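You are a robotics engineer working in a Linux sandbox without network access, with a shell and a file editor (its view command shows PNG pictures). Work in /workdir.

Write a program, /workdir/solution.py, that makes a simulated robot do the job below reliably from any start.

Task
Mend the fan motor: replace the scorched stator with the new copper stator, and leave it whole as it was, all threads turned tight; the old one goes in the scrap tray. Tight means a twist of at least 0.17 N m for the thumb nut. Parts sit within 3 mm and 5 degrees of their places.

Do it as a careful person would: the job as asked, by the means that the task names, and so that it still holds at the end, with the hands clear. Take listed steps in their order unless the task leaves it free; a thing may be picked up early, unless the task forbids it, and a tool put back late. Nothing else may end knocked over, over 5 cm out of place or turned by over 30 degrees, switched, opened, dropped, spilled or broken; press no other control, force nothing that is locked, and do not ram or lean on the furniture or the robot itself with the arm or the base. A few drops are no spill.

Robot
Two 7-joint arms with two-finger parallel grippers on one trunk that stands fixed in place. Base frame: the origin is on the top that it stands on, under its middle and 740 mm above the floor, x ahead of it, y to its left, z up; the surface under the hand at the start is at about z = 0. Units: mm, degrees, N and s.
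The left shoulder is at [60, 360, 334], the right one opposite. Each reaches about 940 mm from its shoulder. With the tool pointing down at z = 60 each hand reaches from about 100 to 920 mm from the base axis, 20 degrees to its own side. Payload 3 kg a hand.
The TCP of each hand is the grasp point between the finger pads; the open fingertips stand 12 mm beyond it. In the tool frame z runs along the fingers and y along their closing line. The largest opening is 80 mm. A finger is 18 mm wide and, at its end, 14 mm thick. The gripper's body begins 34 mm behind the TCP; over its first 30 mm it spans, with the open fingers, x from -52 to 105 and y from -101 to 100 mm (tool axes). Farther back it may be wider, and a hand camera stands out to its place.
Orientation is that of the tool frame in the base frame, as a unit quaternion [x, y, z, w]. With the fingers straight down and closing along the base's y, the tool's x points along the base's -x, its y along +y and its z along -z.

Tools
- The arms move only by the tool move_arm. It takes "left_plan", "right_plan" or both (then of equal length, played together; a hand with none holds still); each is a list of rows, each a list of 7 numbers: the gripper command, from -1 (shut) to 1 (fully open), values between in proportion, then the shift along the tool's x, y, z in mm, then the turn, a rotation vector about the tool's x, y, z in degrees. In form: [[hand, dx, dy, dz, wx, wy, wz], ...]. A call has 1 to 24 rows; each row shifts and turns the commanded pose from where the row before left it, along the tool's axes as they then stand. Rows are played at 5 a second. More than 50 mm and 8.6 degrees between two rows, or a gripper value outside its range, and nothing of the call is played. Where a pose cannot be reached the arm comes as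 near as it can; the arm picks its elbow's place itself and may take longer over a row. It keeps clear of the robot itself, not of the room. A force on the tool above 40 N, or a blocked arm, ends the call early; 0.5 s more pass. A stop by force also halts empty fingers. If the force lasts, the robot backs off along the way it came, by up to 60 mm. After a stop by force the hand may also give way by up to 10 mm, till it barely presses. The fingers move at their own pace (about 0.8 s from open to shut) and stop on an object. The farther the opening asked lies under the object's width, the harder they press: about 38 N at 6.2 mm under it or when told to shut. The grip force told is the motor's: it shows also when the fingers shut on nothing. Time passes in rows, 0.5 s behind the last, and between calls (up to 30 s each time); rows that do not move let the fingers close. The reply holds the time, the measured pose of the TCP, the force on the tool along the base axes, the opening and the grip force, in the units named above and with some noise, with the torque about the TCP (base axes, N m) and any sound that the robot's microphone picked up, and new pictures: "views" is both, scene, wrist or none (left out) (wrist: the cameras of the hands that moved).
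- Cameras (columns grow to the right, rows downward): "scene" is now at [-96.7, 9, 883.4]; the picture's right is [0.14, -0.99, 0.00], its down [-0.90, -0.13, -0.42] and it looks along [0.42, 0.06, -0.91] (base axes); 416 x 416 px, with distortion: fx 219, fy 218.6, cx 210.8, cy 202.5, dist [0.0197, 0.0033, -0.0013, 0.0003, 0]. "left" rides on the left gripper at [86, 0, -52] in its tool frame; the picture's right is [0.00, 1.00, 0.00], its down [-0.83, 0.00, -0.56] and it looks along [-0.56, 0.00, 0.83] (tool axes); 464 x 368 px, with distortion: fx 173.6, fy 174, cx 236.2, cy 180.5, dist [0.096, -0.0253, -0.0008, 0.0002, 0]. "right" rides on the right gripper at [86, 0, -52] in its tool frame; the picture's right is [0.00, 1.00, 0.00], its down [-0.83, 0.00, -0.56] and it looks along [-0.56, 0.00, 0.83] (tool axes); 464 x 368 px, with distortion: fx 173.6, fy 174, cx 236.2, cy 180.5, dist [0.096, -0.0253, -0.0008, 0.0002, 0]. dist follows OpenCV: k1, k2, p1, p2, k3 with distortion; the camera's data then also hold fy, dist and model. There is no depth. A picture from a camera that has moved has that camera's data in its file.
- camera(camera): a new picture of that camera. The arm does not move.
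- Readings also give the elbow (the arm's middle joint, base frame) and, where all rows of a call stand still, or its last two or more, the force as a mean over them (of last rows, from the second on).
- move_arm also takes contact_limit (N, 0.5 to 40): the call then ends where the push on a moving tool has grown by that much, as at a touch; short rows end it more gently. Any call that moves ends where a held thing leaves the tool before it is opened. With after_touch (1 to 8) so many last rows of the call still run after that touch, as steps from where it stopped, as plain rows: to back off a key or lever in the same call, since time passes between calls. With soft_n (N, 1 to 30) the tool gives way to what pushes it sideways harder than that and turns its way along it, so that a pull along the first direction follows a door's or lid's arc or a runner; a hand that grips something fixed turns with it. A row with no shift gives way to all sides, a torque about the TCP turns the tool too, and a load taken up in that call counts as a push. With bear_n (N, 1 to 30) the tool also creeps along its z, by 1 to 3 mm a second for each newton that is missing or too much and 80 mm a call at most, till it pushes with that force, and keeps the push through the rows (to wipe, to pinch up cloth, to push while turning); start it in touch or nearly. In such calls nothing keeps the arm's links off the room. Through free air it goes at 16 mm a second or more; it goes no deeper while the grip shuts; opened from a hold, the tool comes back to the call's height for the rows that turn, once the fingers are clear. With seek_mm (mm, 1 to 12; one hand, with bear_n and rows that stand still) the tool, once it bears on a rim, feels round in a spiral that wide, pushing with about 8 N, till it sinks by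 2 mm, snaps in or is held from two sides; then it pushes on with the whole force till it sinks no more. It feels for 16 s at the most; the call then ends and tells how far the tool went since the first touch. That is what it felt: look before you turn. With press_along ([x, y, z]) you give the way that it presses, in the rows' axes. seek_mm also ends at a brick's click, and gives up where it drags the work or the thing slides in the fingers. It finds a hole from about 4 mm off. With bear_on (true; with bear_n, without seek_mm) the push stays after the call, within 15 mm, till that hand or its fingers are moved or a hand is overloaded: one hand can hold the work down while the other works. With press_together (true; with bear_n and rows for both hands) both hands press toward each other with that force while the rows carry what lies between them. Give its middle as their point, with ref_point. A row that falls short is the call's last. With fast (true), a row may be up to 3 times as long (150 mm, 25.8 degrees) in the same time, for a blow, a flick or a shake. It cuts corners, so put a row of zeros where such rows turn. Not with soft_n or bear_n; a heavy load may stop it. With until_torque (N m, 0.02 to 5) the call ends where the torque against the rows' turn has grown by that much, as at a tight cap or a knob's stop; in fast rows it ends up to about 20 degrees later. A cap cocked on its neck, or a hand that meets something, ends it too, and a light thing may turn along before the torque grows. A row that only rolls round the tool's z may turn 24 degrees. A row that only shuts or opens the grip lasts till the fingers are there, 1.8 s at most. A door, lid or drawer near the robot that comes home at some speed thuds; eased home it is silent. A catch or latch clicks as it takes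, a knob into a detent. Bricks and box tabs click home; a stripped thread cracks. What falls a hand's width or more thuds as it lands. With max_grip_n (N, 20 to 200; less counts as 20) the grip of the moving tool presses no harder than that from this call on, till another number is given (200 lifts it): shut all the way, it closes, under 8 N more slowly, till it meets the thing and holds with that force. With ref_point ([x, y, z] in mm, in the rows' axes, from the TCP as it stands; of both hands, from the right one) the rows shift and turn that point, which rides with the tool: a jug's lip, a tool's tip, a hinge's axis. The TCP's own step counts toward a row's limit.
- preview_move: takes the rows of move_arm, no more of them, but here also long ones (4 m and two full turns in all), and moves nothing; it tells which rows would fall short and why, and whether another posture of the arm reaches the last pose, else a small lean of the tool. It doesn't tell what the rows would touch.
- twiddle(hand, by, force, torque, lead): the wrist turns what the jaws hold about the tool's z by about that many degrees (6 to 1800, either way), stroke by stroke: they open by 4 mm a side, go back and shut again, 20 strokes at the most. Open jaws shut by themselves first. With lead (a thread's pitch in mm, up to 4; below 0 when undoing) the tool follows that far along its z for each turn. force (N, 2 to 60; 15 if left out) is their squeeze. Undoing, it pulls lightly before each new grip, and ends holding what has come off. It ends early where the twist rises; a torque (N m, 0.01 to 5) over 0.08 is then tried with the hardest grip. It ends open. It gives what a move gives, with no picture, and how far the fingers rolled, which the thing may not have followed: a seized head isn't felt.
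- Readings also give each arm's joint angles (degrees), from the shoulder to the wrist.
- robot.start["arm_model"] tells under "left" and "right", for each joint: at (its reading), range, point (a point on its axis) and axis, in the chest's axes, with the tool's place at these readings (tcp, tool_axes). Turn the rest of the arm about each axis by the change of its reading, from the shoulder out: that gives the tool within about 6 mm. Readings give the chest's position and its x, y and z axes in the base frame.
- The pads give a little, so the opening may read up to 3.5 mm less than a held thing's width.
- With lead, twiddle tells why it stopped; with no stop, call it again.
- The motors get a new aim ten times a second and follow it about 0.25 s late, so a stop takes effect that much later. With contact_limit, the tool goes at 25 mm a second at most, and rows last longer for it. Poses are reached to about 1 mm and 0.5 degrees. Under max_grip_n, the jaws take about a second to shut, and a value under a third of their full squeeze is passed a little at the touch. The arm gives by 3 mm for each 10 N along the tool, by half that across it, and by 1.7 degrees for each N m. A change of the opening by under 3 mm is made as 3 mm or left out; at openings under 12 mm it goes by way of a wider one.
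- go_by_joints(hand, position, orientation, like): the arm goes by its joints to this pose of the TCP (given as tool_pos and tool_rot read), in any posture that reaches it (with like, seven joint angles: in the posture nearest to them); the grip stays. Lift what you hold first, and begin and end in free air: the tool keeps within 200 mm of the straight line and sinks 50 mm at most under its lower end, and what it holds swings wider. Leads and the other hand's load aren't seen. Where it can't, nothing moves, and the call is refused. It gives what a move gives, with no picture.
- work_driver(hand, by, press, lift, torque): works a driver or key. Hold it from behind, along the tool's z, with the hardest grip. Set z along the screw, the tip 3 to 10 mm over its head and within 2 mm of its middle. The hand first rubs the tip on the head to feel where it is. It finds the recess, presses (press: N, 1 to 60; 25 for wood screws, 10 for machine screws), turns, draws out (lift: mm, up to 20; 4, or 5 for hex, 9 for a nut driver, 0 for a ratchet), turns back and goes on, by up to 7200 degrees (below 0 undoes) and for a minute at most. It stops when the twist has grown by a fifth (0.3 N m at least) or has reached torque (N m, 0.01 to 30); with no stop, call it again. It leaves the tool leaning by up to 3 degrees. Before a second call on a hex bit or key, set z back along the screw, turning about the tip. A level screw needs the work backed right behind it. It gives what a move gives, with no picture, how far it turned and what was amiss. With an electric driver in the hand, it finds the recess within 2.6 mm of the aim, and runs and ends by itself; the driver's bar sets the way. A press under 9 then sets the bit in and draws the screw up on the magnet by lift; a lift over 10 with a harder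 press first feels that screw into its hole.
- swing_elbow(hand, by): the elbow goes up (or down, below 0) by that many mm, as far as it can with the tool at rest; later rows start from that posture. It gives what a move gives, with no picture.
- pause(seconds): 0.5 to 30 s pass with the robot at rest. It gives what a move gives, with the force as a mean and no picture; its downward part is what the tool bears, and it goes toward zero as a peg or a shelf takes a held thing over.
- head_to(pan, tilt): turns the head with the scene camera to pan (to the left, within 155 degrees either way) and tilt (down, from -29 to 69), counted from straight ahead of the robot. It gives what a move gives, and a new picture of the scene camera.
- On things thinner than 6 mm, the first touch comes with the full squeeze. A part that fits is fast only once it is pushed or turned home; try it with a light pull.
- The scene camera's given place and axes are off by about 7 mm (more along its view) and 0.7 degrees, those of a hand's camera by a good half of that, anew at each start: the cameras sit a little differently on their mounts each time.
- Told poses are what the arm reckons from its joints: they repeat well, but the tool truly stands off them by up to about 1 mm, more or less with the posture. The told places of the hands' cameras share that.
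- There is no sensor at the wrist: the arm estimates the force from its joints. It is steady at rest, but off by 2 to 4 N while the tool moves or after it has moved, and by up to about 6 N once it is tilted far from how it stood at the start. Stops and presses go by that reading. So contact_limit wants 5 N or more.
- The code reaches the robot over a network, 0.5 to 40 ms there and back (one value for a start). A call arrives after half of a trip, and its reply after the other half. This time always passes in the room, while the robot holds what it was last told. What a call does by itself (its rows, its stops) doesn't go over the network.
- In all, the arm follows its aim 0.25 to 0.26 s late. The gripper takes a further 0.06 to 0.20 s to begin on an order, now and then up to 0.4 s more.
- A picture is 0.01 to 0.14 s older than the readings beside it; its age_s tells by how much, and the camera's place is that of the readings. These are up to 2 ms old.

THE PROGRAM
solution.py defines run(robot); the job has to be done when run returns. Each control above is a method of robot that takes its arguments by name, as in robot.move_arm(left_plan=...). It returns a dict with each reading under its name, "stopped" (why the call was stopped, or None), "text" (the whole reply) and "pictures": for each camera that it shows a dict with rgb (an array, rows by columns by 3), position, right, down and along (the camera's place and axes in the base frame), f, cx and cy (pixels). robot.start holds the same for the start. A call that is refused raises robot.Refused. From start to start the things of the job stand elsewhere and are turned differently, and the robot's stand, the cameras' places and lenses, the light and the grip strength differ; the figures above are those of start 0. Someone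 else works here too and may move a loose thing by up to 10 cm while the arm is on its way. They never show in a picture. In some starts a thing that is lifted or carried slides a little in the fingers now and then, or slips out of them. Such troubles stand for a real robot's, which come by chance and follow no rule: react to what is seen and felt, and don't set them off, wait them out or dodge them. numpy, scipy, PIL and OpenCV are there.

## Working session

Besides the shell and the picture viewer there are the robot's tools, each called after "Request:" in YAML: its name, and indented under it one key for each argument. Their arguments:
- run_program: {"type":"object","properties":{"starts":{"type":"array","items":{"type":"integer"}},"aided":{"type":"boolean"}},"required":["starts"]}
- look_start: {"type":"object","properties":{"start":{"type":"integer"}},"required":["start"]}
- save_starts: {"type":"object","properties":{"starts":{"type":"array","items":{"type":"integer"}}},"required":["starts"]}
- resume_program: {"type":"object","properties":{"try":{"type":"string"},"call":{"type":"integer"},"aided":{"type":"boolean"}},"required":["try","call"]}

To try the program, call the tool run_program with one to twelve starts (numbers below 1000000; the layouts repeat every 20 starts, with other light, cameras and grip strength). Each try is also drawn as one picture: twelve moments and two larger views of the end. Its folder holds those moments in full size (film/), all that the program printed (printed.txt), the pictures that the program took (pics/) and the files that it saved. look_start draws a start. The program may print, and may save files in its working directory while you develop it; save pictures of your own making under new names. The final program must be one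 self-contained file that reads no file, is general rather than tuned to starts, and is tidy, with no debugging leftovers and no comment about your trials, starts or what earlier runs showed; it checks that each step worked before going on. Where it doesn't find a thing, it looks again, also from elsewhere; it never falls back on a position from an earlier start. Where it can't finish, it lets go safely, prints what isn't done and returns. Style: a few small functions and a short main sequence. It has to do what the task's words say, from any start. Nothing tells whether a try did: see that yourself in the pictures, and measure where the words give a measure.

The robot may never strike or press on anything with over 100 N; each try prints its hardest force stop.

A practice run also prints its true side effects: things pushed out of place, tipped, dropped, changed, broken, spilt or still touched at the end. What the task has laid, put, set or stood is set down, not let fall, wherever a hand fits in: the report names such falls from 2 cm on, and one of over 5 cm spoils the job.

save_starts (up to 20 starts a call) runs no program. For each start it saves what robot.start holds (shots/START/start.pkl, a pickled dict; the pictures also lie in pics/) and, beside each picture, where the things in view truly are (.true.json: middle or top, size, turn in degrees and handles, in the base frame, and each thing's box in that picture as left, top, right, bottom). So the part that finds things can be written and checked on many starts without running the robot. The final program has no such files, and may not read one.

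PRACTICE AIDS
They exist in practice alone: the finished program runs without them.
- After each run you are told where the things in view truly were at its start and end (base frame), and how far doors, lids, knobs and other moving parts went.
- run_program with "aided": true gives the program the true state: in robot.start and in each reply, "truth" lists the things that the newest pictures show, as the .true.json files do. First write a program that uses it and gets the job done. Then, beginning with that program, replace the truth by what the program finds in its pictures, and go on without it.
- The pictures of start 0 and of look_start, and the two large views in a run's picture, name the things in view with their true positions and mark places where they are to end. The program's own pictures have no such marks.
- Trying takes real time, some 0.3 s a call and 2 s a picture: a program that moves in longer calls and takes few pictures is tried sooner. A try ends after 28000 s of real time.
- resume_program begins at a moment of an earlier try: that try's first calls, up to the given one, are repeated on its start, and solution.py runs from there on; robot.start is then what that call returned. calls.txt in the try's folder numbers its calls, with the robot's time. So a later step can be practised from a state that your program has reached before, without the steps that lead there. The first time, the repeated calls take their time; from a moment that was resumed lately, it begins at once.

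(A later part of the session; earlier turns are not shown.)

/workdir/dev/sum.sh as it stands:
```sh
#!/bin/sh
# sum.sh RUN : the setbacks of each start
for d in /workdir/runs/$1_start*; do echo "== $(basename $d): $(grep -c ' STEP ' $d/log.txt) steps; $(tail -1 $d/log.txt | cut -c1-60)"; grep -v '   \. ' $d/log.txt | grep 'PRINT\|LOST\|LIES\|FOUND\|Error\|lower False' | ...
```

```bash
cd /workdir && dev/sum.sh 028 | grep -v "PRINT dropped"
```

```text
== 028_start0: 0 steps;  432.2 #283 END cpu 12
 191 #117 LIES thumb nut from [-52. -78. 86.] to [-52. -78. 8.] tilt 0 yaw 160
 334.7 #213 LIES thumb nut from [-30. -28. 131.] to [-59. -82. 7.] tilt 0 yaw 155
 388.1 #251 LIES bracket from [-27. -64. 93.] to [ -15. -118. 20.] tilt 90 yaw 147
 432.2 #283 LIES rotor from [ 9. 9. 77.] to [-0. -1. 71.] tilt 0 yaw -177
 432.2 #283 PRINT in the way
== 028_start10: 0 steps;  417.9 #265 END cpu 17
 361.8 #224 LIES rotor from [ 48. -85. 30.] to [ 45. -84. 52.] tilt 0 yaw -176
 397.3 #252 LIES scorched stator from [-15. -36. 105.] to [ -17. -107. 27.] tilt 153 yaw -175
== 028_start11: 0 steps;  449.9 #296 END cpu 16
 339.4 #217 LIES bracket from [-72. -34. 105.] to [ -74. -117. 24.] tilt 180 yaw -171
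 384.1 #249 LIES rotor from [35. 54. 59.] to [ 40. 106. 22.] tilt 78 yaw 178
 433.1 #286 LIES scorched stator from [ 9. 60. 76.] to [-49. 115. 20.] tilt 180 yaw -84
== 028_start12: 0 steps;  463.8 #302 END cpu 21
 184.1 #110 LIES thumb nut from [-53. -40. 113.] to [-52. -39. 25.] tilt 0 yaw -99
 315.3 #197 LIES thumb nut from [ 70. -81. 68.] to [ 70. -80. 7.] tilt 0 yaw -130
 353.3 #225 LIES bracket from [-12. -89. 66.] to [-10. -88. 25.] tilt 0 yaw 22
 391.8 #254 LIES rotor from [-23. 32. 78.] to [-32. 138. 22.] tilt 78 yaw 174
 446.2 #292 LIES scorched stator from [ 77. -49. 106.] to [181. -37. 19.] tilt 180 yaw -169
== 028_start15: 0 steps;  167.8 #90 END cpu 13
 167.8 #90 PRINT the thumb nut slipped out of the fingers
== 028_start16: 0 steps;  385.4 #242 END cpu 18
 330.2 #204 LIES bracket from [ 35. -43. 111.] to [ 99. -149. 25.] tilt 177 yaw 47
 385.4 #242 LIES rotor from [-16. 20. 78.] to [-22. 26. 111.] tilt 0 yaw -1
 385.4 #242 PRINT in the way
== 028_start18: 0 steps;  399.2 #251 END cpu 17
 350.3 #214 LIES rotor from [-18. 49. 77.] to [-15. 111. 22.] tilt 78 yaw 5
 399.2 #251 LIES scorched stator from [ 24. -13. 116.] to [10. -0. 54.] tilt 33 yaw 32
 399.2 #251 PRINT in the way
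== 028_start5: 0 steps;  388.4 #248 END cpu 13
 330.8 #201 LIES bracket from [-32. 90. 65.] to [-31. 90. 24.] tilt 0 yaw 2
 352 #220 LIES rotor from [-63. 70. 47.] to [-143. 63. 22.] tilt 79 yaw 148
 388.4 #248 LIES scorched stator unseen
 388.4 #248 PRINT in the way
== 028_start6: 0 steps;  474.7 #314 END cpu 20
 349 #229 LIES bracket from [ 22. -13. 135.] to [ -71. -153. 19.] tilt 90 yaw 32
 404.5 #267 LIES rotor from [-5. 25. 77.] to [-25. 85. 22.] tilt 90 yaw 19
 458.7 #305 LIES scorched stator from [ 19. -35. 106.] to [ 20. -140. 21.] tilt 174 yaw -26
== 028_start8: 0 steps;  319.0 #200 END cpu 12
 319 #200 LIES bracket from [ 0. -0. 115.] to [-2. 1. 83.] tilt 0 yaw -179
 319 #200 PRINT in the way
```

```bash
cd /workdir && ls && cat build.sh && cat src/a_shapes.py && cat src/b_vision.py
```

```text
__pycache__
build.sh
dev
pics
runs
shots
solution.py
src
src_v023
start0
truth.txt
#!/bin/sh
# build.sh [debug]
cd /workdir; cat src/a_*.py src/b_*.py src/c_*.py src/d_*.py src/e_*.py > solution.py
[ "$1" = debug ] && cat dev/debug.py >> solution.py
python3 -m py_compile solution.py && (python3 -m pyflakes solution.py 2>/dev/null; wc -l solution.py)
"""Mend the fan motor: take it apart, swap its stator and put it together again.

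Lengths are in mm and angles in degrees. A pose is a 4 x 4 matrix; a stance is a hand's x, y, z, yaw,
pitch and roll. A hand's own frame has z up, away from the fingertips, and its camera on the -x side.
"""
from collections import namedtuple
from functools import lru_cache

import cv2
import numpy as np
from numpy.linalg import inv, norm
from scipy.ndimage import maximum_filter1d
from scipy.spatial.transform import Rotation


class Setback(Exception):
    """A step did not work; it may be tried again."""


# ------------------------------------------------------------------ geometry

def frame(x=0.0, y=0.0, z=0.0, yaw=0.0, pitch=0.0, roll=0.0):
    return rigid((x, y, z), Rotation.from_euler("ZYX", (yaw, pitch, roll), degrees=True).as_matrix())


def rigid(position, axes):
    pose = np.eye(4)
    pose[:3, 3], pose[:3, :3] = position, axes
    return pose


def nudge(step):
    """The pose that shifts by step[:3] and turns by the rotation vector step[3:]."""
    return rigid(step[:3], Rotation.from_rotvec(step[3:], degrees=True).as_matrix())


def as_step(pose):
    return np.r_[pose[:3, 3], Rotation.from_matrix(pose[:3, :3]).as_rotvec(degrees=True)]


def as_stance(pose, near_yaw=0.0):
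    yaw, pitch, roll = Rotation.from_matrix(pose[:3, :3]).as_euler("ZYX", degrees=True)
    return np.r_[pose[:3, 3], near_yaw + wrap(yaw - near_yaw), pitch, roll]


def apply(pose, points):
    return points @ pose[:3, :3].T + pose[:3, 3]


def spun(pose, yaw):
    """The pose turned about the vertical through its origin."""
    return rigid(pose[:3, 3], frame(yaw=yaw)[:3, :3] @ pose[:3, :3])


def raised(stance, height):
    return stance + (0, 0, height, 0, 0, 0)


def wrap(angle, period=360.0):
    return (angle + period / 2) % period - period / 2


# A shape is a tuple of upright prisms with rounded corners. A "hole" is cut out of those before it,
# and a "blunt" prism takes up room but shows no sharp edges.
Prism = namedtuple("Prism", "length width corner z0 z1 x y sort", defaults=(0.0, 0.0, "sharp"))


def disc(diameter, z0, z1, x=0.0, y=0.0, sort="sharp"):
    return Prism(diameter, diameter, diameter / 2, z0, z1, x, y, sort)


def outline(prism, spacing):
    """Points round a prism and their outward normals, seen from above."""
    a, b, r = prism.length / 2 - prism.corner, prism.width / 2 - prism.corner, prism.corner
    n = max(int(1.6 * r / spacing), 3 if a + b == 0 else int(r > 1))
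    points, normals = [], []
    for k, (sx, sy) in enumerate(((1, 1), (-1, 1), (-1, -1), (1, -1))):
        turn = (k + (np.arange(n) + 0.5) / max(n, 1)) * np.pi / 2
        arc = np.c_[np.cos(turn), np.sin(turn)]
        start, side = np.array([sx * a, sy * b]), np.array([-(sx + sy) * a, (sx - sy) * b])
        out = np.array([sx - sy, sx + sy]) / 2
        m = int(norm(side) / spacing)
        points += [start + r * arc, start + r * out + np.outer((np.arange(m) + 0.5) / max(m, 1), side)]
        normals += [arc, np.tile(out, (m, 1))]
    return np.vstack(points) + (prism.x, prism.y), np.vstack(normals)


def inside(prism, points, grown=0.0):
    dx = np.abs(points[..., 0] - prism.x) - (prism.length / 2 - prism.corner)
    dy = np.abs(points[..., 1] - prism.y) - (prism.width / 2 - prism.corner)
    within = np.maximum(dx, 0) ** 2 + np.maximum(dy, 0) ** 2 < (prism.corner + grown) ** 2
    return within & (points[..., 2] > prism.z0 - grown) & (points[..., 2] < prism.z1 + grown)


def filled(shape, points):
    solid = np.zeros(points.shape[:-1], bool)
    for prism in shape:
        solid = solid & ~inside(prism, points, 0.2) if prism.sort == "hole" else solid | inside(prism, points, -0.2)
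    return solid


@lru_cache(maxsize=None)
def skin(shape, spacing=3.5):
    """Points all over the outside of a shape."""
    points = []
    for prism in (prism for prism in shape if prism.sort != "hole"):
        rim = outline(prism, spacing)[0]
        x, y = np.meshgrid(*(np.arange(low, high, spacing) for low, high in zip(rim.min(0), rim.max(0))))
        face = np.c_[x.ravel(), y.ravel(), np.full(x.size, (prism.z0 + prism.z1) / 2)]
        face = face[inside(prism, face), :2]
        layers = [(rim, z) for z in np.linspace(prism.z0, prism.z1, 2 + int((prism.z1 - prism.z0) / 10))]
        points += [np.c_[xy, np.full(len(xy), z)] for xy, z in layers + [(face, prism.z0), (face, prism.z1)]]
    return np.vstack(points)


def edges(shape, eye, spacing):
    """Points and directions of a shape's rims, and of its sides as they stand out for an eye."""
    points, ways = [], []
    for prism in (prism for prism in shape if prism.sort != "blunt"):
        rim, normal = outline(prism, spacing)
        for z in (prism.z0, prism.z1):
            points.append(np.c_[rim, np.full(len(rim), z)])
            ways.append(np.c_[-normal[:, 1], normal[:, 0], np.zeros(len(rim))])
        rim, ahead = outline(prism, 0.5)[0], np.array([prism.x, prism.y]) - eye[:2]
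        bearing = np.arctan2((rim - eye[:2]) @ (-ahead[1], ahead[0]), (rim - eye[:2]) @ ahead)
        z = np.arange(prism.z0 + spacing / 2, prism.z1 - 1, spacing)
        if prism.sort == "sharp" and np.ptp(bearing) < 2.5:
            for k in (bearing.argmin(), bearing.argmax()):
                points.append(np.c_[np.tile(rim[k], (len(z), 1)), z])
                ways.append(np.tile((0.0, 0.0, 1.0), (len(z), 1)))
    return np.vstack(points), np.vstack(ways)


# ------------------------------------------------------------------ the things of the job

# Each shape stands on z = 0 and looks the same when turned by its period (0: it is round). A grip is
# the hand's pose on the part and the width that the jaws then read; rests are the ways it can lie.
Kind = namedtuple("Kind", "shape colour period grip width rests", defaults=(None, None, (np.eye(4),)))
STUDS = (-48.0, 48.0)
NUT_SEAT, NUT_FREE = 94.2, 100.8  # the height of a thumb nut when it is tight, and when it leaves the thread
BASE = Kind((Prism(124, 92, 2, 0, 15.3), *(Prism(23, 18, 0.5, 15.3, 21, x) for x in (-44.5, 44.5)),
             Prism(66.8, 66.8, 1, 15.3, 40), Prism(57.6, 57.6, 0.5, 35, 40, sort="hole"),
             disc(47.5, 15.3, 35, sort="hole"), disc(20, 15.3, 24), disc(9, 15.3, 24, sort="hole"),
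             *(disc(10.3, 21, 88, x) for x in STUDS), *(disc(6, 88, 104, x) for x in STUDS)), "blue", 180)
STATOR = Kind((disc(47, 0, 39.5, sort="blunt"), Prism(56, 56, 5.6, 9.2, 31.7)), "copper", 90, frame(-10, 0, 27), 56)
ROTOR = Kind((disc(8, 0, 19), disc(30.4, 19, 43), disc(14, 43, 59, sort="blunt"), disc(44.5, 50, 51.5),
              disc(17.5, 59, 69.5), disc(8, 69.5, 106)), "brass", 0, frame(0, 0, 86), 8)
BRACKET = Kind((*(Prism(8, 19, 0.5, 0, 30, x) for x in (-29, 29)), Prism(120, 40, 8.3, 30, 36), disc(26, 36, 48.5),
                disc(10, 30, 48.5, sort="hole"), *(disc(7.6, 30, 36, x, sort="hole") for x in STUDS)),
               "pale", 180, frame(0, 0, 35.5), 40)
NUT = Kind((disc(16, 0, 5.2), disc(23.6, 5.2, 14.2), disc(6.5, 0, 14.2, sort="hole")), "brass", 0, frame(0, 0, 16), 23)
SCORCHED = STATOR._replace(colour="black")
BLOCK = Kind((Prism(70.2, 70.2, 3.5, 0, 20), disc(9.4, 2, 20, sort="hole")), "tan", 90)
TRAY = Kind((Prism(115, 115, 3, 0, 22), Prism(109, 109, 1, 4, 22, sort="hole")), "red", 90)
LEAFLET = Kind((Prism(304, 420, 1, -1, 0),), "cream", 360, rests=(frame(z=132.5, pitch=-60.5),))


class Thing:
    """A thing that rests on the table, or on a host (another thing or a hand) with which it moves."""

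    def __init__(self, name, kind, host=None, local=np.eye(4)):
        self.name, self.kind, self.host, self.riders, self.lost = name, kind, None, [], False
        self.rest_on(host, local)

    def rest_on(self, host, local):
        if self.host:
            self.host.riders.remove(self)
        if host:
            host.riders.append(self)
        self.host, self.local = host, local

    @property
    def pose(self):
        return self.host.pose @ self.local if self.host else self.local

    @property
    def root(self):
        return self.host.root if isinstance(self.host, Thing) else self

    @property
    def radius(self):
        return norm(skin(self.kind.shape)[:, :2], axis=1).max()

    def members(self):
        return [self] + [member for rider in self.riders for member in rider.members()]

    def skin(self):
        return np.vstack([apply(member.pose, skin(member.kind.shape)) for member in self.members()])

    def grounded(self, pose):
        """The pose, raised or lowered till the thing rests on the table."""
        return frame(z=-apply(pose, skin(self.kind.shape))[:, 2].min()) @ pose

    def seen_edges(self, eye, spacing):
        """The edges of this thing and its riders that an eye sees, all in this thing's frame."""
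        places = {member: inv(self.pose) @ member.pose for member in self.root.members()}
        found = [(places[member], *edges(member.kind.shape, apply(inv(places[member]), eye), spacing))
                 for member in self.members()]
        points = np.vstack([apply(place, points) for place, points, _ in found])
        ways = np.vstack([ways @ place[:3, :3].T for place, _, ways in found])
        for steps in (np.r_[1.0, 2.0, 4.0], np.r_[3.0, 5:12, 12:100:2.5]):
            sight = (eye - points) / norm(eye - points, axis=1, keepdims=True)
            rays = points[:, None] + sight[:, None] * steps[:, None]
            hidden = [filled(member.kind.shape, apply(inv(place), rays)).any(1) for member, place in places.items()]
            points, ways = points[~np.any(hidden, axis=0)], ways[~np.any(hidden, axis=0)]
        return points, ways


# ------------------------------------------------------------------ seeing

Sighting = namedtuple("Sighting", "view points pixels normals weights")
STANDING = (20, 20, 0.7, 0.01, 0.01, 20)  # how far a thing on the table may be off: shifts, then turns
LOOSE = (20, 20, 6, 1, 1, 20)
MOUNT = (3, 3, 6, 0.5, 0.5, 0.5)
FIXED = (1e-4,) * 6
CELL = 4.0
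TABLE = np.moveaxis(np.mgrid[-80:720:CELL, -700:700:CELL, :1], 0, -1)[:, :, 0]
# The least and the most hue, saturation and brightness, with the table taken as a grey of brightness 1.
COLOURS = {"blue": ((190, 0.17, 0.3), (225, 1, 2)), "brass": ((36, 0.33, 0.3), (60, 1, 4)),
           "copper": ((5, 0.17, 0.3), (27, 1, 4)), "tan": ((27, 0.28, 0.7), (44, 0.65, 4)),
           "red": ((-15, 0.4, 0.5), (5, 1, 4)), "pale": ((-60, 0, 1.2), (300, 0.2, 9)),
           "cream": ((25, 0.06, 0.85), (75, 0.25, 9)), "black": ((-60, 0, 0), (300, 1, 0.5))}


def sample(image, pixels, how=cv2.INTER_LINEAR):
    flat = pixels.reshape(-1, 2).astype(np.float32)
    values = cv2.remap(image, np.resize(flat, (len(flat) // 1024 + 1, 1024, 2)), None, how)
    return values.reshape(-1, *image.shape[2:])[:len(flat)].reshape(*pixels.shape[:-1], *image.shape[2:])


class View:
    """A picture with its camera; mount is how the camera truly sits, seen from where it is said to be."""

    def __init__(self, picture, mount=np.eye(4)):
        self.rgb = cv2.GaussianBlur(picture["rgb"].astype(np.float32), (0, 0), 0.6)
        self.told = rigid(picture["position"], np.c_[picture["right"], picture["down"], picture["along"]])
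        self.mount = mount
        self.focal = np.array([picture["f"], picture.get("fy", picture["f"])])
        self.middle = np.array([picture["cx"], picture["cy"]])
        self.dist = picture.get("dist", np.zeros(5))
        self.free = np.pad(np.ones(np.subtract(self.rgb.shape[:2], 8), np.uint8), 4)
        r, g, b = np.moveaxis(self.rgb, 2, 0)
        tones = np.dstack([(r + g + b) / 3, r - b, (r + b) / 2 - g])
        level = cv2.GaussianBlur(tones[..., 0], (0, 0), 4)[..., None] + 25
        self.du, self.dv = (cv2.Scharr(tones, -1, k, 1 - k) / 32 / level for k in (1, 0))
        uu, vv, uv = (self.du ** 2).sum(2), (self.dv ** 2).sum(2), (self.du * self.dv).sum(2)
        self.faint = max(0.015 ** 2, 4 * np.median(uu + vv))
        self.grain = np.dstack([uu - vv, 2 * uv]) / (uu + vv + self.faint)[..., None]

    @property
    def eye(self):
        return (self.told @ self.mount)[:3, 3]

    def project(self, points, mount_step=np.zeros(6)):
        seen = apply(inv(self.told @ self.mount @ nudge(mount_step)), points)
        x, y = np.moveaxis(seen[..., :2] / np.maximum(seen[..., 2:], 1.0), -1, 0)
        k1, k2, p1, p2, k3 = self.dist
        rr = np.minimum(x * x + y * y, 3.0)
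        scale = 1 + rr * (k1 + rr * (k2 + rr * k3))
        u = x * scale + 2 * p1 * x * y + p2 * (rr + 2 * x * x)
        v = y * scale + 2 * p2 * x * y + p1 * (rr + 2 * y * y)
        return np.clip(np.stack([u, v], -1) * self.focal + self.middle, -9999, 9999)

    def hide(self, shape, pose, margin=2):
        for prism in (prism for prism in shape if prism.sort != "hole"):
            rim = outline(prism, 5.0)[0]
            corners = np.vstack([np.c_[rim, np.full(len(rim), z)] for z in (prism.z0, prism.z1)])
            hull = cv2.convexHull(np.round(self.project(apply(pose, corners))).astype(np.int32))
            cv2.fillConvexPoly(self.free, hull, 0)
            cv2.polylines(self.free, [hull], True, 0, 2 * margin + 1)

    def hide_thing(self, thing, margin=2):
        for member in thing.members():
            self.hide(member.kind.shape, member.pose, margin)

    def from_above(self, height):
        """The colours (hue, saturation, brightness) that lie over the table's cells, and which are seen."""
        pixels = self.project(TABLE + (0, 0, height))
        rgb, seen = sample(self.rgb, pixels), sample(self.free, pixels, cv2.INTER_NEAREST) > 0
        middle = seen & (norm(TABLE - (260, 0, 0), axis=-1) < 330)
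        tint = np.median(rgb[middle], axis=0) if middle.any() else np.float32(100)
        colours = cv2.cvtColor(rgb / tint, cv2.COLOR_RGB2HSV)
        colours[..., 0] = wrap(colours[..., 0] - 120) + 120
        return colours, seen

    def pixel_size(self, pose):
        return norm(self.eye - pose[:3, 3]) / self.focal[0]

    def expect(self, thing, pose, spacing):
        """A thing's edge points (in its own frame), their pixels, and the edges' normals in the picture."""
        points, ways = thing.seen_edges(apply(inv(pose), self.eye), max(2.0, spacing * self.pixel_size(pose)))
        pixels = self.project(apply(pose, points))
        along = self.project(apply(pose, points + 0.1 * ways)) - pixels
        return points, pixels, along[:, ::-1] * (1, -1) / np.maximum(norm(along, axis=1, keepdims=True), 1e-9)

    def agreement(self, pixels, normals):
        """From 0 to 1: how well the picture has edges that run as expected."""
        doubled = np.c_[normals[:, 0] ** 2 - normals[:, 1] ** 2, 2 * normals[:, 0] * normals[:, 1]]
        free = sample(self.free, pixels, cv2.INTER_NEAREST)
        total = ((sample(self.grain, pixels) * doubled).sum(-1) * free).sum(-1)
        return total / np.maximum(free.sum(-1), max(0.4 * len(normals), 1))

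    def fit(self, thing, pose):
        return self.agreement(*self.expect(thing, pose, 2.0)[1:])

    def sighting(self, thing, pose, reach):
        """For each edge point, the best edge in the picture within reach pixels."""
        points, pixels, normals = self.expect(thing, pose, 2.0)
        steps = np.arange(-reach - 0.5, reach + 0.6, 0.5)
        line = pixels[:, None] + steps[:, None] * normals[:, None]
        slopes = [sample(slope, line, cv2.INTER_CUBIC) for slope in (self.du, self.dv)]
        strength = norm(slopes[0] * normals[:, None, :1] + slopes[1] * normals[:, None, 1:], axis=-1)
        peak = (strength[:, 1:-1] >= strength[:, :-2]) & (strength[:, 1:-1] > strength[:, 2:])
        best = 1 + (peak * np.sqrt(strength[:, 1:-1]) * np.exp(-0.5 * (steps[1:-1] / reach) ** 2)).argmax(1)
        before, top, after = (strength[np.arange(len(best)), best + k] for k in (-1, 0, 1))
        shift = steps[best] + np.clip(0.25 * (after - before) / np.maximum(2 * top - before - after, 1e-9), -1, 1)
        weights = peak.any(1) * top ** 2 / (top ** 2 + 0.04 ** 2) * sample(self.free, pixels, cv2.INTER_NEAREST)
        return Sighting(self, points, pixels + shift[:, None] * normals, normals, weights * 40 / max(weights.sum(), 40))


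def solve(sightings, pose, pivot, slack, mount_slack=FIXED, tolerance=0.4):
    """The pose, moved about a pivot, and the step of the camera's mount that explain the sightings best."""
    def moved(steps):
        return pivot @ nudge(steps[:6]) @ inv(pivot) @ pose

    def misses(steps):
        return np.concatenate([((s.view.project(apply(moved(steps), s.points), steps[6:]) - s.pixels)
                                * s.normals).sum(1) for s in sightings])

    steps, prior = np.zeros(12), (0.4 / np.r_[slack, mount_slack]) ** 2
    miss = misses(steps)
    slope = np.array([misses(0.01 * unit) - miss for unit in np.eye(12)]).T / 0.01
    for width in tolerance * np.array([30, 10, 3, 1.5, 1, 1, 1]):
        weights = np.concatenate([s.weights for s in sightings]) / (1 + (miss / width) ** 2)
        weighed = slope.T * weights
        steps = steps - np.linalg.solve(weighed @ slope + np.diag(prior), weighed @ miss + prior * steps)
        miss = misses(steps)
    return moved(steps), steps[6:]


def refine(view, thing, start, slack=STANDING, pivot=None):
    """The pose near start at which a thing's edges fit the picture, and how well they fit."""
    pivot, pose = frame(*start[:3, 3]) if pivot is None else pivot, start
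    if not thing.kind.period and abs(start[2, 2]) > 0.95:
        slack = (*slack[:5], 0.01)
    for reach in (3.0, 2.0, 1.2):
        pose = solve([view.sighting(thing, pose, reach)], start, pivot, slack, tolerance=0.3 * reach)[0]
    return pose, view.fit(thing, pose)


def search(view, thing, guess, reach, spread):
    """The pose that fits best within reach (along x, y and z) of the guess and a spread of yaw to either side."""
    step = 1.5 * view.pixel_size(guess)
    shifts = step * np.mgrid[tuple(slice(-int(far / step), int(far / step) + 1) for far in reach)].reshape(3, -1).T
    yaw_step = np.degrees(1.5 * step / thing.radius)
    count, best = int(spread / yaw_step + 0.5), (-1.0, guess)
    for yaw in yaw_step * np.arange(-count, count + 1):
        pose = spun(guess, yaw)
        points, _, normals = view.expect(thing, pose, 4.0)
        scores = view.agreement(view.project(apply(pose, points) + shifts[:, None]), normals)
        if scores.max() > best[0]:
            best = scores.max(), frame(*shifts[scores.argmax()]) @ pose
    return best[1]


def kernel(radius):
    return cv2.getStructuringElement(cv2.MORPH_ELLIPSE, (2 * int(radius / CELL + 0.5) + 1,) * 2)


def patches(view, thing):
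    """The middles of the patches that have a thing's colour and about its size."""
    top = apply(thing.kind.rests[0], skin(thing.kind.shape))[:, 2].max()
    colours, seen = view.from_above(20.0 if thing.kind is BASE else top / 2)
    mask = cv2.inRange(colours, *np.float64(COLOURS[thing.kind.colour])) & seen
    mask = cv2.morphologyEx(mask, cv2.MORPH_CLOSE, kernel(min(0.4 * thing.radius, 25)))
    _, _, stats, middles = cv2.connectedComponentsWithStats(mask)
    share = stats[:, cv2.CC_STAT_AREA] * CELL ** 2 / thing.radius ** 2
    return [TABLE[0, 0] + (CELL * row, CELL * column, 0)
            for (column, row), size in zip(middles[1:], share[1:]) if 0.12 < size < 9]


def detect(view, thing, near):
    """The poses on the table in which a picture may show a thing, and how well each fits; the likeliest first."""
    colours, seen = view.from_above(10.0)
    reach, found = 8 + min(0.6 * thing.radius, 70), []
    for middle in sorted(patches(view, thing), key=lambda middle: norm(middle[:2] - near))[:6]:
        for rest in thing.kind.rests:
            spread = 40 if thing.kind is LEAFLET else thing.kind.period / 2 if rest is thing.kind.rests[0] else 180
            pose, fit = refine(view, thing, search(view, thing, frame(*middle) @ rest, (reach, reach, 0), spread))
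            around = np.abs(norm(TABLE[..., :2] - pose[:2, 3], axis=-1) - thing.radius - 25) < 12
            crowded = (seen & (colours[..., 1] > 0.3))[around].mean() if around.any() else 1.0
            found.append((fit - crowded - norm(pose[:2, 3] - near) / 1500, pose, fit))
    return [(pose, fit) for _, pose, fit in sorted(found, key=lambda entry: -entry[0])]
```

```bash
cd /workdir && cat src/c_hand.py src/d_bench.py
```

```text
# ------------------------------------------------------------------ the hands

TURN_OVER = np.diag([-1.0, 1.0, -1.0, 1.0])  # from a hand's frame to the robot's tool frame, and back
PALM = (Prism(62, 202, 15, 34, 110), Prism(24, 70, 2, 44, 110, 40), Prism(76, 50, 3, 34, 80, -67))
PALM_ROW = 318  # from this row on, a hand's picture shows its own body
NEAREST, FARTHEST = 295.0, 810.0  # where an upright hand works well, counted from its shoulder
ACROSS = 200.0  # and how near it may come to the other shoulder
ROLL = 145.0  # how far a wrist may roll to either side
TOUCH = 7.0


def fingers(opening):
    half = round(opening / 2)
    return tuple(prism for side in (-1, 1) for prism in (Prism(18, 15, 1, -12, 6, 0, side * (half + 7.5)),
                                                         Prism(22, 28, 1, 6, 34, 0, side * (half + 19))))


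class Hand:
    """One arm: where it is, what it holds, and its plain moves."""

    def __init__(self, robot, side):
        self.robot, self.side, self.sign = robot, side, 1 if side == "left" else -1
        self.shoulder = np.array([60.0, 360.0 * self.sign])
        self.riders, self.mount, self.calibrated, self.seen, self.barred = [], np.eye(4), False, None, []
        self.read(robot.start)
        self.aim, self.jaws = self.stance, 80.0

    def read(self, reply):
        self.joints, self.opening = reply[self.side + "_joint angles"], reply[self.side + "_opening"]
        self.torque = reply[self.side + "_wrist_torque"][2]
        axes = Rotation.from_quat(reply[self.side + "_tool_rot"]).as_matrix()
        self.pose = rigid(reply[self.side + "_tool_pos"], axes) @ TURN_OVER
        self.stance = as_stance(self.pose, self.bearing(self.pose[:3, 3]) + self.sign * self.joints[6])
        return reply

    def bearing(self, place):
        return np.degrees(np.arctan2(place[1] - self.shoulder[1], place[0] - self.shoulder[0]))

    def easy_yaw(self, place):
        """The yaw at which the wrist is in the middle of its range."""
        return self.bearing(place) - 45 * self.sign

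    def ease(self, places):
        """How far places lie inside the hand's working range (below 0: outside)."""
        distance = norm(places[..., :2] - self.shoulder, axis=-1)
        across = norm(places[..., :2] - self.shoulder * (1, -1), axis=-1)
        return np.min([distance - NEAREST, FARTHEST - distance, across - ACROSS], axis=0)

    def may_rise(self, stance):
        """Whether the hand is far enough from the other arm's shoulder to be level with it."""
        return norm(stance[:2] - self.shoulder * (1, -1)) > ACROSS + 90

    def doubt(self, stance):
        """How much a stance is like those that the arm has failed to reach."""
        return sum(np.exp(-norm((stance - other) / (60, 60, 300, 30, 15, 15)) ** 2) for other in self.barred)

    def skin(self, opening):
        held = [apply(part.local, skin(part.kind.shape)) for part in self.riders]
        return np.vstack([skin(PALM, 9.0), skin(fingers(opening), 5.0), *held])

    def play(self, rows, aim, **options):
        """Plays rows that end at aim, and makes sure that what was held is still there."""
        plan = [[self.jaws / 40 - 1, *map(float, row)] for row in rows]
        reply = self.read(self.robot.move_arm(**{self.side + "_plan": plan}, **options))
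        if reply["stopped"] or "bear_n" in options or np.abs(self.stance - aim).max() > 5:
            self.aim = self.stance
        else:  # the arm sticks a little about its aim, so a reading in free air counts only in part
            self.aim = aim + 0.25 * (self.stance - aim) * bool(self.jaws or self.riders)
        for part in self.riders:
            if self.jaws == 0 and self.opening < part.kind.width - 4.5:
                part.rest_on(None, part.pose)
                part.lost = True
                self.grip(part.kind.width + 16.0)
                raise Setback(f"the {part.name} slipped out of the fingers")
        return reply

    def go(self, *stances, step=45.0, **options):
        """Goes straight from stance to stance; tells whether a touch or twist that was asked for ended it."""
        path = [self.aim]
        for stance in stances:
            change = stance - path[-1]
            only_rolls = norm(change[:3]) < 3 and np.abs(change[4:]).max() < 1
            count = int(max(norm(change[:3]) / step, norm(change[3:]) / (24 if only_rolls else 8))) + 1
            path += list(np.linspace(path[-1], stance, count + 1)[1:])
        poses = [frame(*stance) @ TURN_OVER for stance in path]
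        rows = [as_step(inv(before) @ after) for before, after in zip(poses, poses[1:])]
        for first in range(0, len(rows), 24):
            stopped = self.play(rows[first:first + 24], path[min(first + 24, len(rows))], **options)["stopped"]
            if stopped and ("contact_limit" in options or "until_torque" in options):
                return True
            if stopped:
                raise Setback(f"the {self.side} hand was stopped: {stopped}")
        if np.abs(self.stance - path[-1]).max() > 5 and "bear_n" not in options:
            self.barred.append(path[-1])
            raise Setback(f"the {self.side} hand fell short of {path[-1].round()}")
        return False

    def feel(self, stance, step=2.0):
        """Goes gently towards a stance; tells whether something is in the way, felt twice over."""
        return all(self.go(stance, step=step, contact_limit=TOUCH) for _ in range(2))

    def grip(self, opening, **options):
        if opening != self.jaws:
            self.jaws = opening
            self.play([np.zeros(6)], self.aim, **options)

    def view(self):
        """A new picture of the hand's camera, with the hand's own parts masked."""
        view = View(self.play([np.zeros(6)], self.aim, views="wrist")["pictures"][self.side], self.mount)
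        view.free[PALM_ROW:] = 0
        view.hide(fingers(self.opening), self.pose, 1)
        return view

    def plain_posture(self, stance):
        """The joint angles for an upright stance with the elbow straight above the forearm."""
        out, up = norm(stance[:2] - self.shoulder) - 88, stance[2] - 127
        upper, fore, span = 326.6, 392.8, np.clip(np.hypot(out, up), 213, 715)
        lean = np.degrees(np.arctan2(out, up) - np.arccos((upper ** 2 + span ** 2 - fore ** 2) / (2 * upper * span)))
        bend = np.degrees(np.arccos((span ** 2 - upper ** 2 - fore ** 2) / (2 * upper * fore)))
        bearing = self.bearing(stance)
        return np.array([-self.sign * bearing, lean - 14.6, 0, bend + 26.7, 0, 167.9 - lean - bend,
                         self.sign * (stance[3] - bearing)])

    @property
    def twist(self):
        """How far the arm is from its plain posture; far from it, the force readings are poor."""
        return max(abs(self.joints[2]), abs(self.joints[4]))

    def swing(self, stance):
        """Goes to a stance high in free air; by the joints and into the plain posture, if there is a way."""
        orientation = Rotation.from_matrix((frame(*stance) @ TURN_OVER)[:3, :3]).as_quat().tolist()
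        try:
            self.read(self.robot.go_by_joints(hand=self.side, position=stance[:3].tolist(), orientation=orientation,
                                              like=self.plain_posture(stance).tolist()))
            self.aim = self.stance
        except self.robot.Refused:
            self.go(stance)


# ------------------------------------------------------------------ the bench: what is where, and the ways round it

MIDDLE = np.array([270.0, 0.0])
MAST = (disc(116, 0, 55), Prism(152, 60, 8, 0, 110), Prism(112, 52, 15, 0, 900, -46))  # it turns with the head
SHOULDERS = (disc(196, 0, 900, 60, 360), disc(196, 0, 900, 60, -360))
TALL = 450.0  # a hand cannot pass over what is taller, and is parked when it is higher
CRUISE = 150.0  # at this height an empty hand passes over all the parts
HEAD_POSES = ((0, 65), (35, 62), (-35, 62))
SEEN = 0.33  # the least agreement of edges at which a thing counts as seen


def cells(points):
    index = np.round((points[..., :2] - TABLE[0, 0, :2]) / CELL).astype(int)
    return tuple(np.moveaxis(np.clip(index, 0, np.subtract(TABLE.shape[:2], 1)), -1, 0))


def relief(clouds):
    points, heights = np.vstack(clouds), np.zeros(TABLE.shape[:2], np.float32)
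    np.maximum.at(heights, cells(points), points[:, 2])
    return heights


class Bench:
    def __init__(self, robot):
        self.robot, self.hands = robot, [Hand(robot, "right"), Hand(robot, "left")]
        self.leaflet, self.tray = Thing("leaflet", LEAFLET), Thing("scrap tray", TRAY)
        self.motor, self.block = Thing("motor", BASE), Thing("rotor block", BLOCK)
        self.new = Thing("new stator", STATOR)
        self.old = Thing("scorched stator", SCORCHED, self.motor, frame(z=27))
        self.rotor = Thing("rotor", ROTOR, self.motor, frame(z=18))
        self.bracket = Thing("bracket", BRACKET, self.motor, frame(z=58.3))
        self.nuts = [Thing("thumb nut", NUT, self.motor, frame(x, 0, NUT_SEAT)) for x in STUDS]
        self.things = [self.leaflet, self.tray, self.motor, self.block, self.new, self.old, self.rotor,
                       self.bracket, *self.nuts]
        self.clutter, self.pan = np.zeros(TABLE.shape[:2], np.float32), 0

    @property
    def hand(self):
        """The hand that does the work at the motor."""
        return self.hands[0]

    def seats(self, part):
        """The hosts, and the places on them, into which a part fits."""
        return {ROTOR.shape: [(self.motor, frame(z=18)), (self.block, frame(z=2))],
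                STATOR.shape: [(self.motor, frame(z=27))], BRACKET.shape: [(self.motor, frame(z=58.5))],
                NUT.shape: [(self.motor, frame(x, 0, NUT_FREE)) for x in STUDS]}[part.kind.shape]

    def standing(self, but=None):
        return [thing for thing in self.things if not thing.host and thing is not but]

    def heights(self, margin=0, but=None):
        """How high things, widened by a margin, and the robot's own body reach over each of the table's cells."""
        things = [apply(member.pose, skin(member.kind.shape)) for thing in self.standing() for member in thing.members()
                  if not (member.lost or but and member in but.members())]
        body = [apply(frame(yaw=self.pan), skin(MAST)), skin(SHOULDERS)]
        return np.maximum(cv2.dilate(np.maximum(relief(things), self.clutter), kernel(margin)),
                          cv2.dilate(relief(body), kernel(max(margin - 12, 0))))

    def view(self, hand, thing):
        """A hand's picture in which all that may stand before a thing is masked."""
        view = hand.view()
        for other in self.standing(thing) + hand.riders:
            if other is not thing and norm(other.pose[:2, 3] - view.eye[:2]) < norm(thing.pose[:2, 3] - view.eye[:2]):
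                view.hide_thing(other)
            elif other is not thing and other in hand.riders:
                view.hide_thing(other)
        return view


def headroom(heights, points, stance):
    """How far a hand's points stay above the heights."""
    placed = apply(frame(*stance), points)
    return (placed[:, 2] - heights[cells(placed)]).min()


def least_height(heights, points, stance):
    """How high a hand must be over the place of a stance, and whether something too tall is in its way there."""
    placed = apply(frame(*stance), points)
    below = heights[cells(placed)]
    return stance[2] + 11 + (below * (below < TALL) - placed[:, 2]).max(), below.max() >= TALL


def clearances(bench, hand, stances, opening, but):
    """How much room a hand has to all sides at each of the stances."""
    points, room = hand.skin(opening), np.zeros(len(stances))
    for margin in (4, 8, 16, 24, 36):
        heights = bench.heights(margin, but)
        heights[heights < 1] = -5
        room[[headroom(heights, points, stance) > 0 for stance in stances]] = margin
    return room


def choose(bench, hand, poses, opening, but):
    """Of the hand's poses that would do, the index and stance of the one with most room and least turning."""
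    stances = [as_stance(pose, hand.easy_yaw(pose[:3, 3])) for pose in poses]
    rolls = np.array([abs(stance[3] - hand.easy_yaw(stance)) for stance in stances])
    turns = np.array([abs(stance[3] - hand.aim[3]) for stance in stances])
    room = clearances(bench, hand, stances, opening, but)
    merit = room - 0.02 * turns - 0.1 * np.maximum(rolls - 90, 0) - [60 * hand.doubt(stance) for stance in stances]
    merit[(room == 0) | (rolls > ROLL)] = -np.inf
    if merit.max() == -np.inf:
        raise Setback(f"the {hand.side} hand has no room at {stances[0][:2].round()}")
    return merit.argmax(), stances[merit.argmax()]


def ready(hand):
    return np.r_[MIDDLE, 400.0, hand.easy_yaw(MIDDLE), 0, 0]


def ways(start, goal):
    """Straight and bent ways between two stances, in short steps, that turn the hand evenly, late or early."""
    middle, round_about = (start + goal)[:3] / 2, [90 * frame(yaw=yaw)[:3, 0] for yaw in range(0, 360, 45)]
    places = [middle + (bend, 0, 0) for bend in (0, 70, 140)]
    if norm((goal - start)[:2]) > 50:
        places += [end[:3] + offset for end in (start, goal) for offset in round_about]
    for place in places:
        for share in (0.5, 0, 1) if np.abs(goal - start)[3:].max() > 20 else (0.5,):
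            corner = np.r_[place, start[3:] + share * (goal - start)[3:]]
            legs = [np.linspace(a, b, 2 + int(max(norm((b - a)[:2]) / 14, np.abs(b - a)[3:].max() / 7)))
                    for a, b in ((start, corner), (corner, goal))]
            yield np.vstack([legs[0], legs[1][1:]])


def travel(bench, hand, goal):
    """Goes to a stance, keeping as low as the things on the way allow."""
    if hand.aim[2] > TALL:
        hand.swing(ready(hand))
    heights, points = np.maximum(bench.heights(12), 10), hand.skin(hand.jaws or hand.opening)
    floor, options = max(min(hand.aim[2], goal[2]), 0 if hand.riders else CRUISE), []
    for way in ways(hand.aim, goal):
        least, blocked = np.array([least_height(heights, points, stance) for stance in way]).T
        way[:, 2] = maximum_filter1d(np.maximum(least, floor), 3)
        cramped = hand.ease(way).min() < min(hand.ease(way[[0, -1]]).min(), 0) - 5
        options.append((len(way) + (way[:, 2] - floor).sum() / 20 + 100 * cramped + 200 * blocked.sum(), way))
    way = min(options, key=lambda option: option[0])[1]
    hand.go(way[0], step=20.0)
    hand.go(*way[1:], goal, step=25.0)
    if hand.twist > (55 if hand.riders else 25) and hand.may_rise(goal):
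        hand.go(np.r_[goal[:2], max(way[-1, 2], 210.0), goal[3:]], step=35.0)
        hand.swing(hand.aim)
        hand.go(goal, step=35.0)


def stand_back(hand):
    """Swings a raised hand out to its own side, clear of the work and of the head's view."""
    place = np.array([360.0, 520.0 * hand.sign, 540.0])
    hand.swing(np.r_[place, hand.easy_yaw(place), 0, 0])


def park(bench, hand):
    if hand.aim[2] < TALL:
        travel(bench, hand, ready(hand))
        stand_back(hand)


def free_spot(bench, part, hands):
    """A place on the table, with room all round, that the hands reach."""
    heights = bench.heights(but=part)
    low, high = (CELL * cv2.distanceTransform(np.uint8(heights < top), cv2.DIST_L2, 5) for top in (1, 45))
    ease = np.min([hand.ease(TABLE) for hand in hands], axis=0)
    merit = (3 * np.minimum(low - part.radius, 40) + 1.5 * np.minimum(high, 120) + np.minimum(6 * ease, np.minimum(ease / 2 + 20, 70))
             - 0.25 * norm(TABLE[..., :2] - bench.motor.pose[:2, 3], axis=-1))
    merit[(TABLE[..., 0] < 90) | (TABLE[..., 0] > 500)] = -np.inf
    return frame(*TABLE[np.unravel_index(merit.argmax(), merit.shape)])


# ------------------------------------------------------------------ finding things

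def head_view(bench, pan, tilt):
    bench.pan = pan
    return View(bench.robot.head_to(pan=pan, tilt=tilt)["pictures"]["scene"])


def face_away(bench):
    """Turns the head so that the plate at the mast's foot points away from the motor."""
    head_view(bench, -45 if bench.motor.pose[1, 3] > 0 else 45, 62)


def survey(bench):
    """Finds the things on the table with the head's camera, and notes what else stands there."""
    for hand in bench.hands:
        hand.go(np.r_[hand.aim[:2], max(hand.aim[2], 400.0), hand.aim[3:]])
        stand_back(hand)
    missing = bench.standing()
    for pan, tilt in HEAD_POSES:
        view = head_view(bench, pan, tilt)
        for thing in bench.standing():
            found = [pose for pose, fit in detect(view, thing, MIDDLE) if fit > SEEN] if thing in missing else []
            if found:
                thing.local = found[0]
                missing.remove(thing)
            if thing not in missing:
                view.hide_thing(thing)
        if not missing:
            colours, seen = view.from_above(20.0)
            clutter = cv2.morphologyEx(np.uint8(seen & (colours[..., 1] > 0.35)), cv2.MORPH_OPEN, kernel(4))
            bench.clutter = np.float32(40) * clutter
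            bench.hands.sort(key=lambda hand: -min(hand.ease(t.pose[:3, 3]) for t in (bench.motor, bench.block)))
            return face_away(bench)
    raise Setback("I do not see the " + " or the ".join(thing.name for thing in missing))


def spot(view, thing, slack=STANDING):
    """Looks for a thing where it was and then round there; tells whether it was seen."""
    found = []
    for reach, spread in ((6, 2), (40, 16)):
        guess = search(view, thing, thing.grounded(thing.pose), (reach, reach, 0), spread * bool(thing.kind.period))
        found.append(refine(view, thing, guess, slack))
        if found[-1][1] > 0.5 and norm((found[-1][0] - thing.pose)[:2, 3]) < 4:
            break
    pose, fit = max(found, key=lambda entry: entry[1])
    if fit > SEEN:
        thing.local = pose
    return fit > SEEN


def overlooks(bench, hand, thing, wishes):
    """Those stances above a thing (a roll from the easy yaw, and a shift in the hand's frame) that have room."""
    place = np.r_[thing.pose[:2, 3], max(thing.skin()[:, 2].max(), 90.0)]
    stances = [as_stance(frame(*place, hand.easy_yaw(place) + roll) @ frame(*shift), hand.easy_yaw(place))
               for roll, *shift in wishes]
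    room = clearances(bench, hand, stances, hand.opening, None)
    return [stance for stance, margin in zip(stances, room)
            if margin >= 8 and hand.ease(stance) > -30 and (stance[2] <= CRUISE + 10 or hand.may_rise(stance))]


def calibrate(bench, hand):
    """Learns how a hand's camera truly sits, from pictures of one thing taken from several sides."""
    wishes = ((-120, 0, 0, 50), (-60, 0, -50, 70), (0, 60, 0, 45), (60, 0, 50, 70), (120, 0, 0, 50))
    thing = max((bench.motor, bench.block, bench.tray), key=lambda t: min(len(overlooks(bench, hand, t, wishes)), 4))
    views, sightings = [], []
    for stance in overlooks(bench, hand, thing, wishes):
        travel(bench, hand, stance)
        view = bench.view(hand, thing)
        if spot(view, thing, LOOSE):
            views.append(view)
            sightings.append(view.sighting(thing, thing.pose, 1.2))
            thing.local = thing.grounded(frame(*as_stance(thing.pose)[:4]))
    if len(views) < 3:
        raise Setback(f"the {hand.side} hand's camera does not show the {thing.name} well")
    for _ in range(2):
        start = thing.grounded(thing.pose)
        thing.local, step = solve(sightings, start, frame(*start[:3, 3]), STANDING, MOUNT)
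        hand.mount = hand.mount @ nudge(step)
        for view in views:
            view.mount = hand.mount
        sightings = [view.sighting(thing, refine(view, thing, thing.pose, LOOSE)[0], 1.2) for view in views]
    hand.calibrated = True


def hunt(bench, hand, thing):
    """Looks for a thing that is not where it was: from above with the hand, then with the head."""
    near = thing.pose[:2, 3]
    for stance in overlooks(bench, hand, thing, ((0, 40, 0, 110), (-100, 40, 0, 110), (100, 40, 0, 110))):
        travel(bench, hand, stance)
        if pick_out(bench, bench.view(hand, thing), thing, near):
            return
    park(bench, hand)
    found = any(pick_out(bench, head_view(bench, *pose), thing, near) for pose in HEAD_POSES)
    face_away(bench)
    if not found:
        raise Setback(f"I do not find the {thing.name}")


def pick_out(bench, view, thing, near):
    for other in bench.standing(thing):
        view.hide_thing(other, 0)
    found = [pose for pose, fit in detect(view, thing, near) if fit > SEEN + 0.1]
    if found:
        thing.local = found[0]
    return bool(found)


def look_at(bench, hand, thing):
    """Looks at a thing from where the hand is; tells whether it is still about where it was taken to be."""
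    before = thing.pose
    if not spot(bench.view(hand, thing), thing):
        hand.feel(raised(hand.aim, 20), step=5.0)
        hunt(bench, hand, thing)
        return False
    change = as_step(inv(before) @ thing.pose)
    return norm(change[:3]) < 6 and norm(change[3:]) < 5
```

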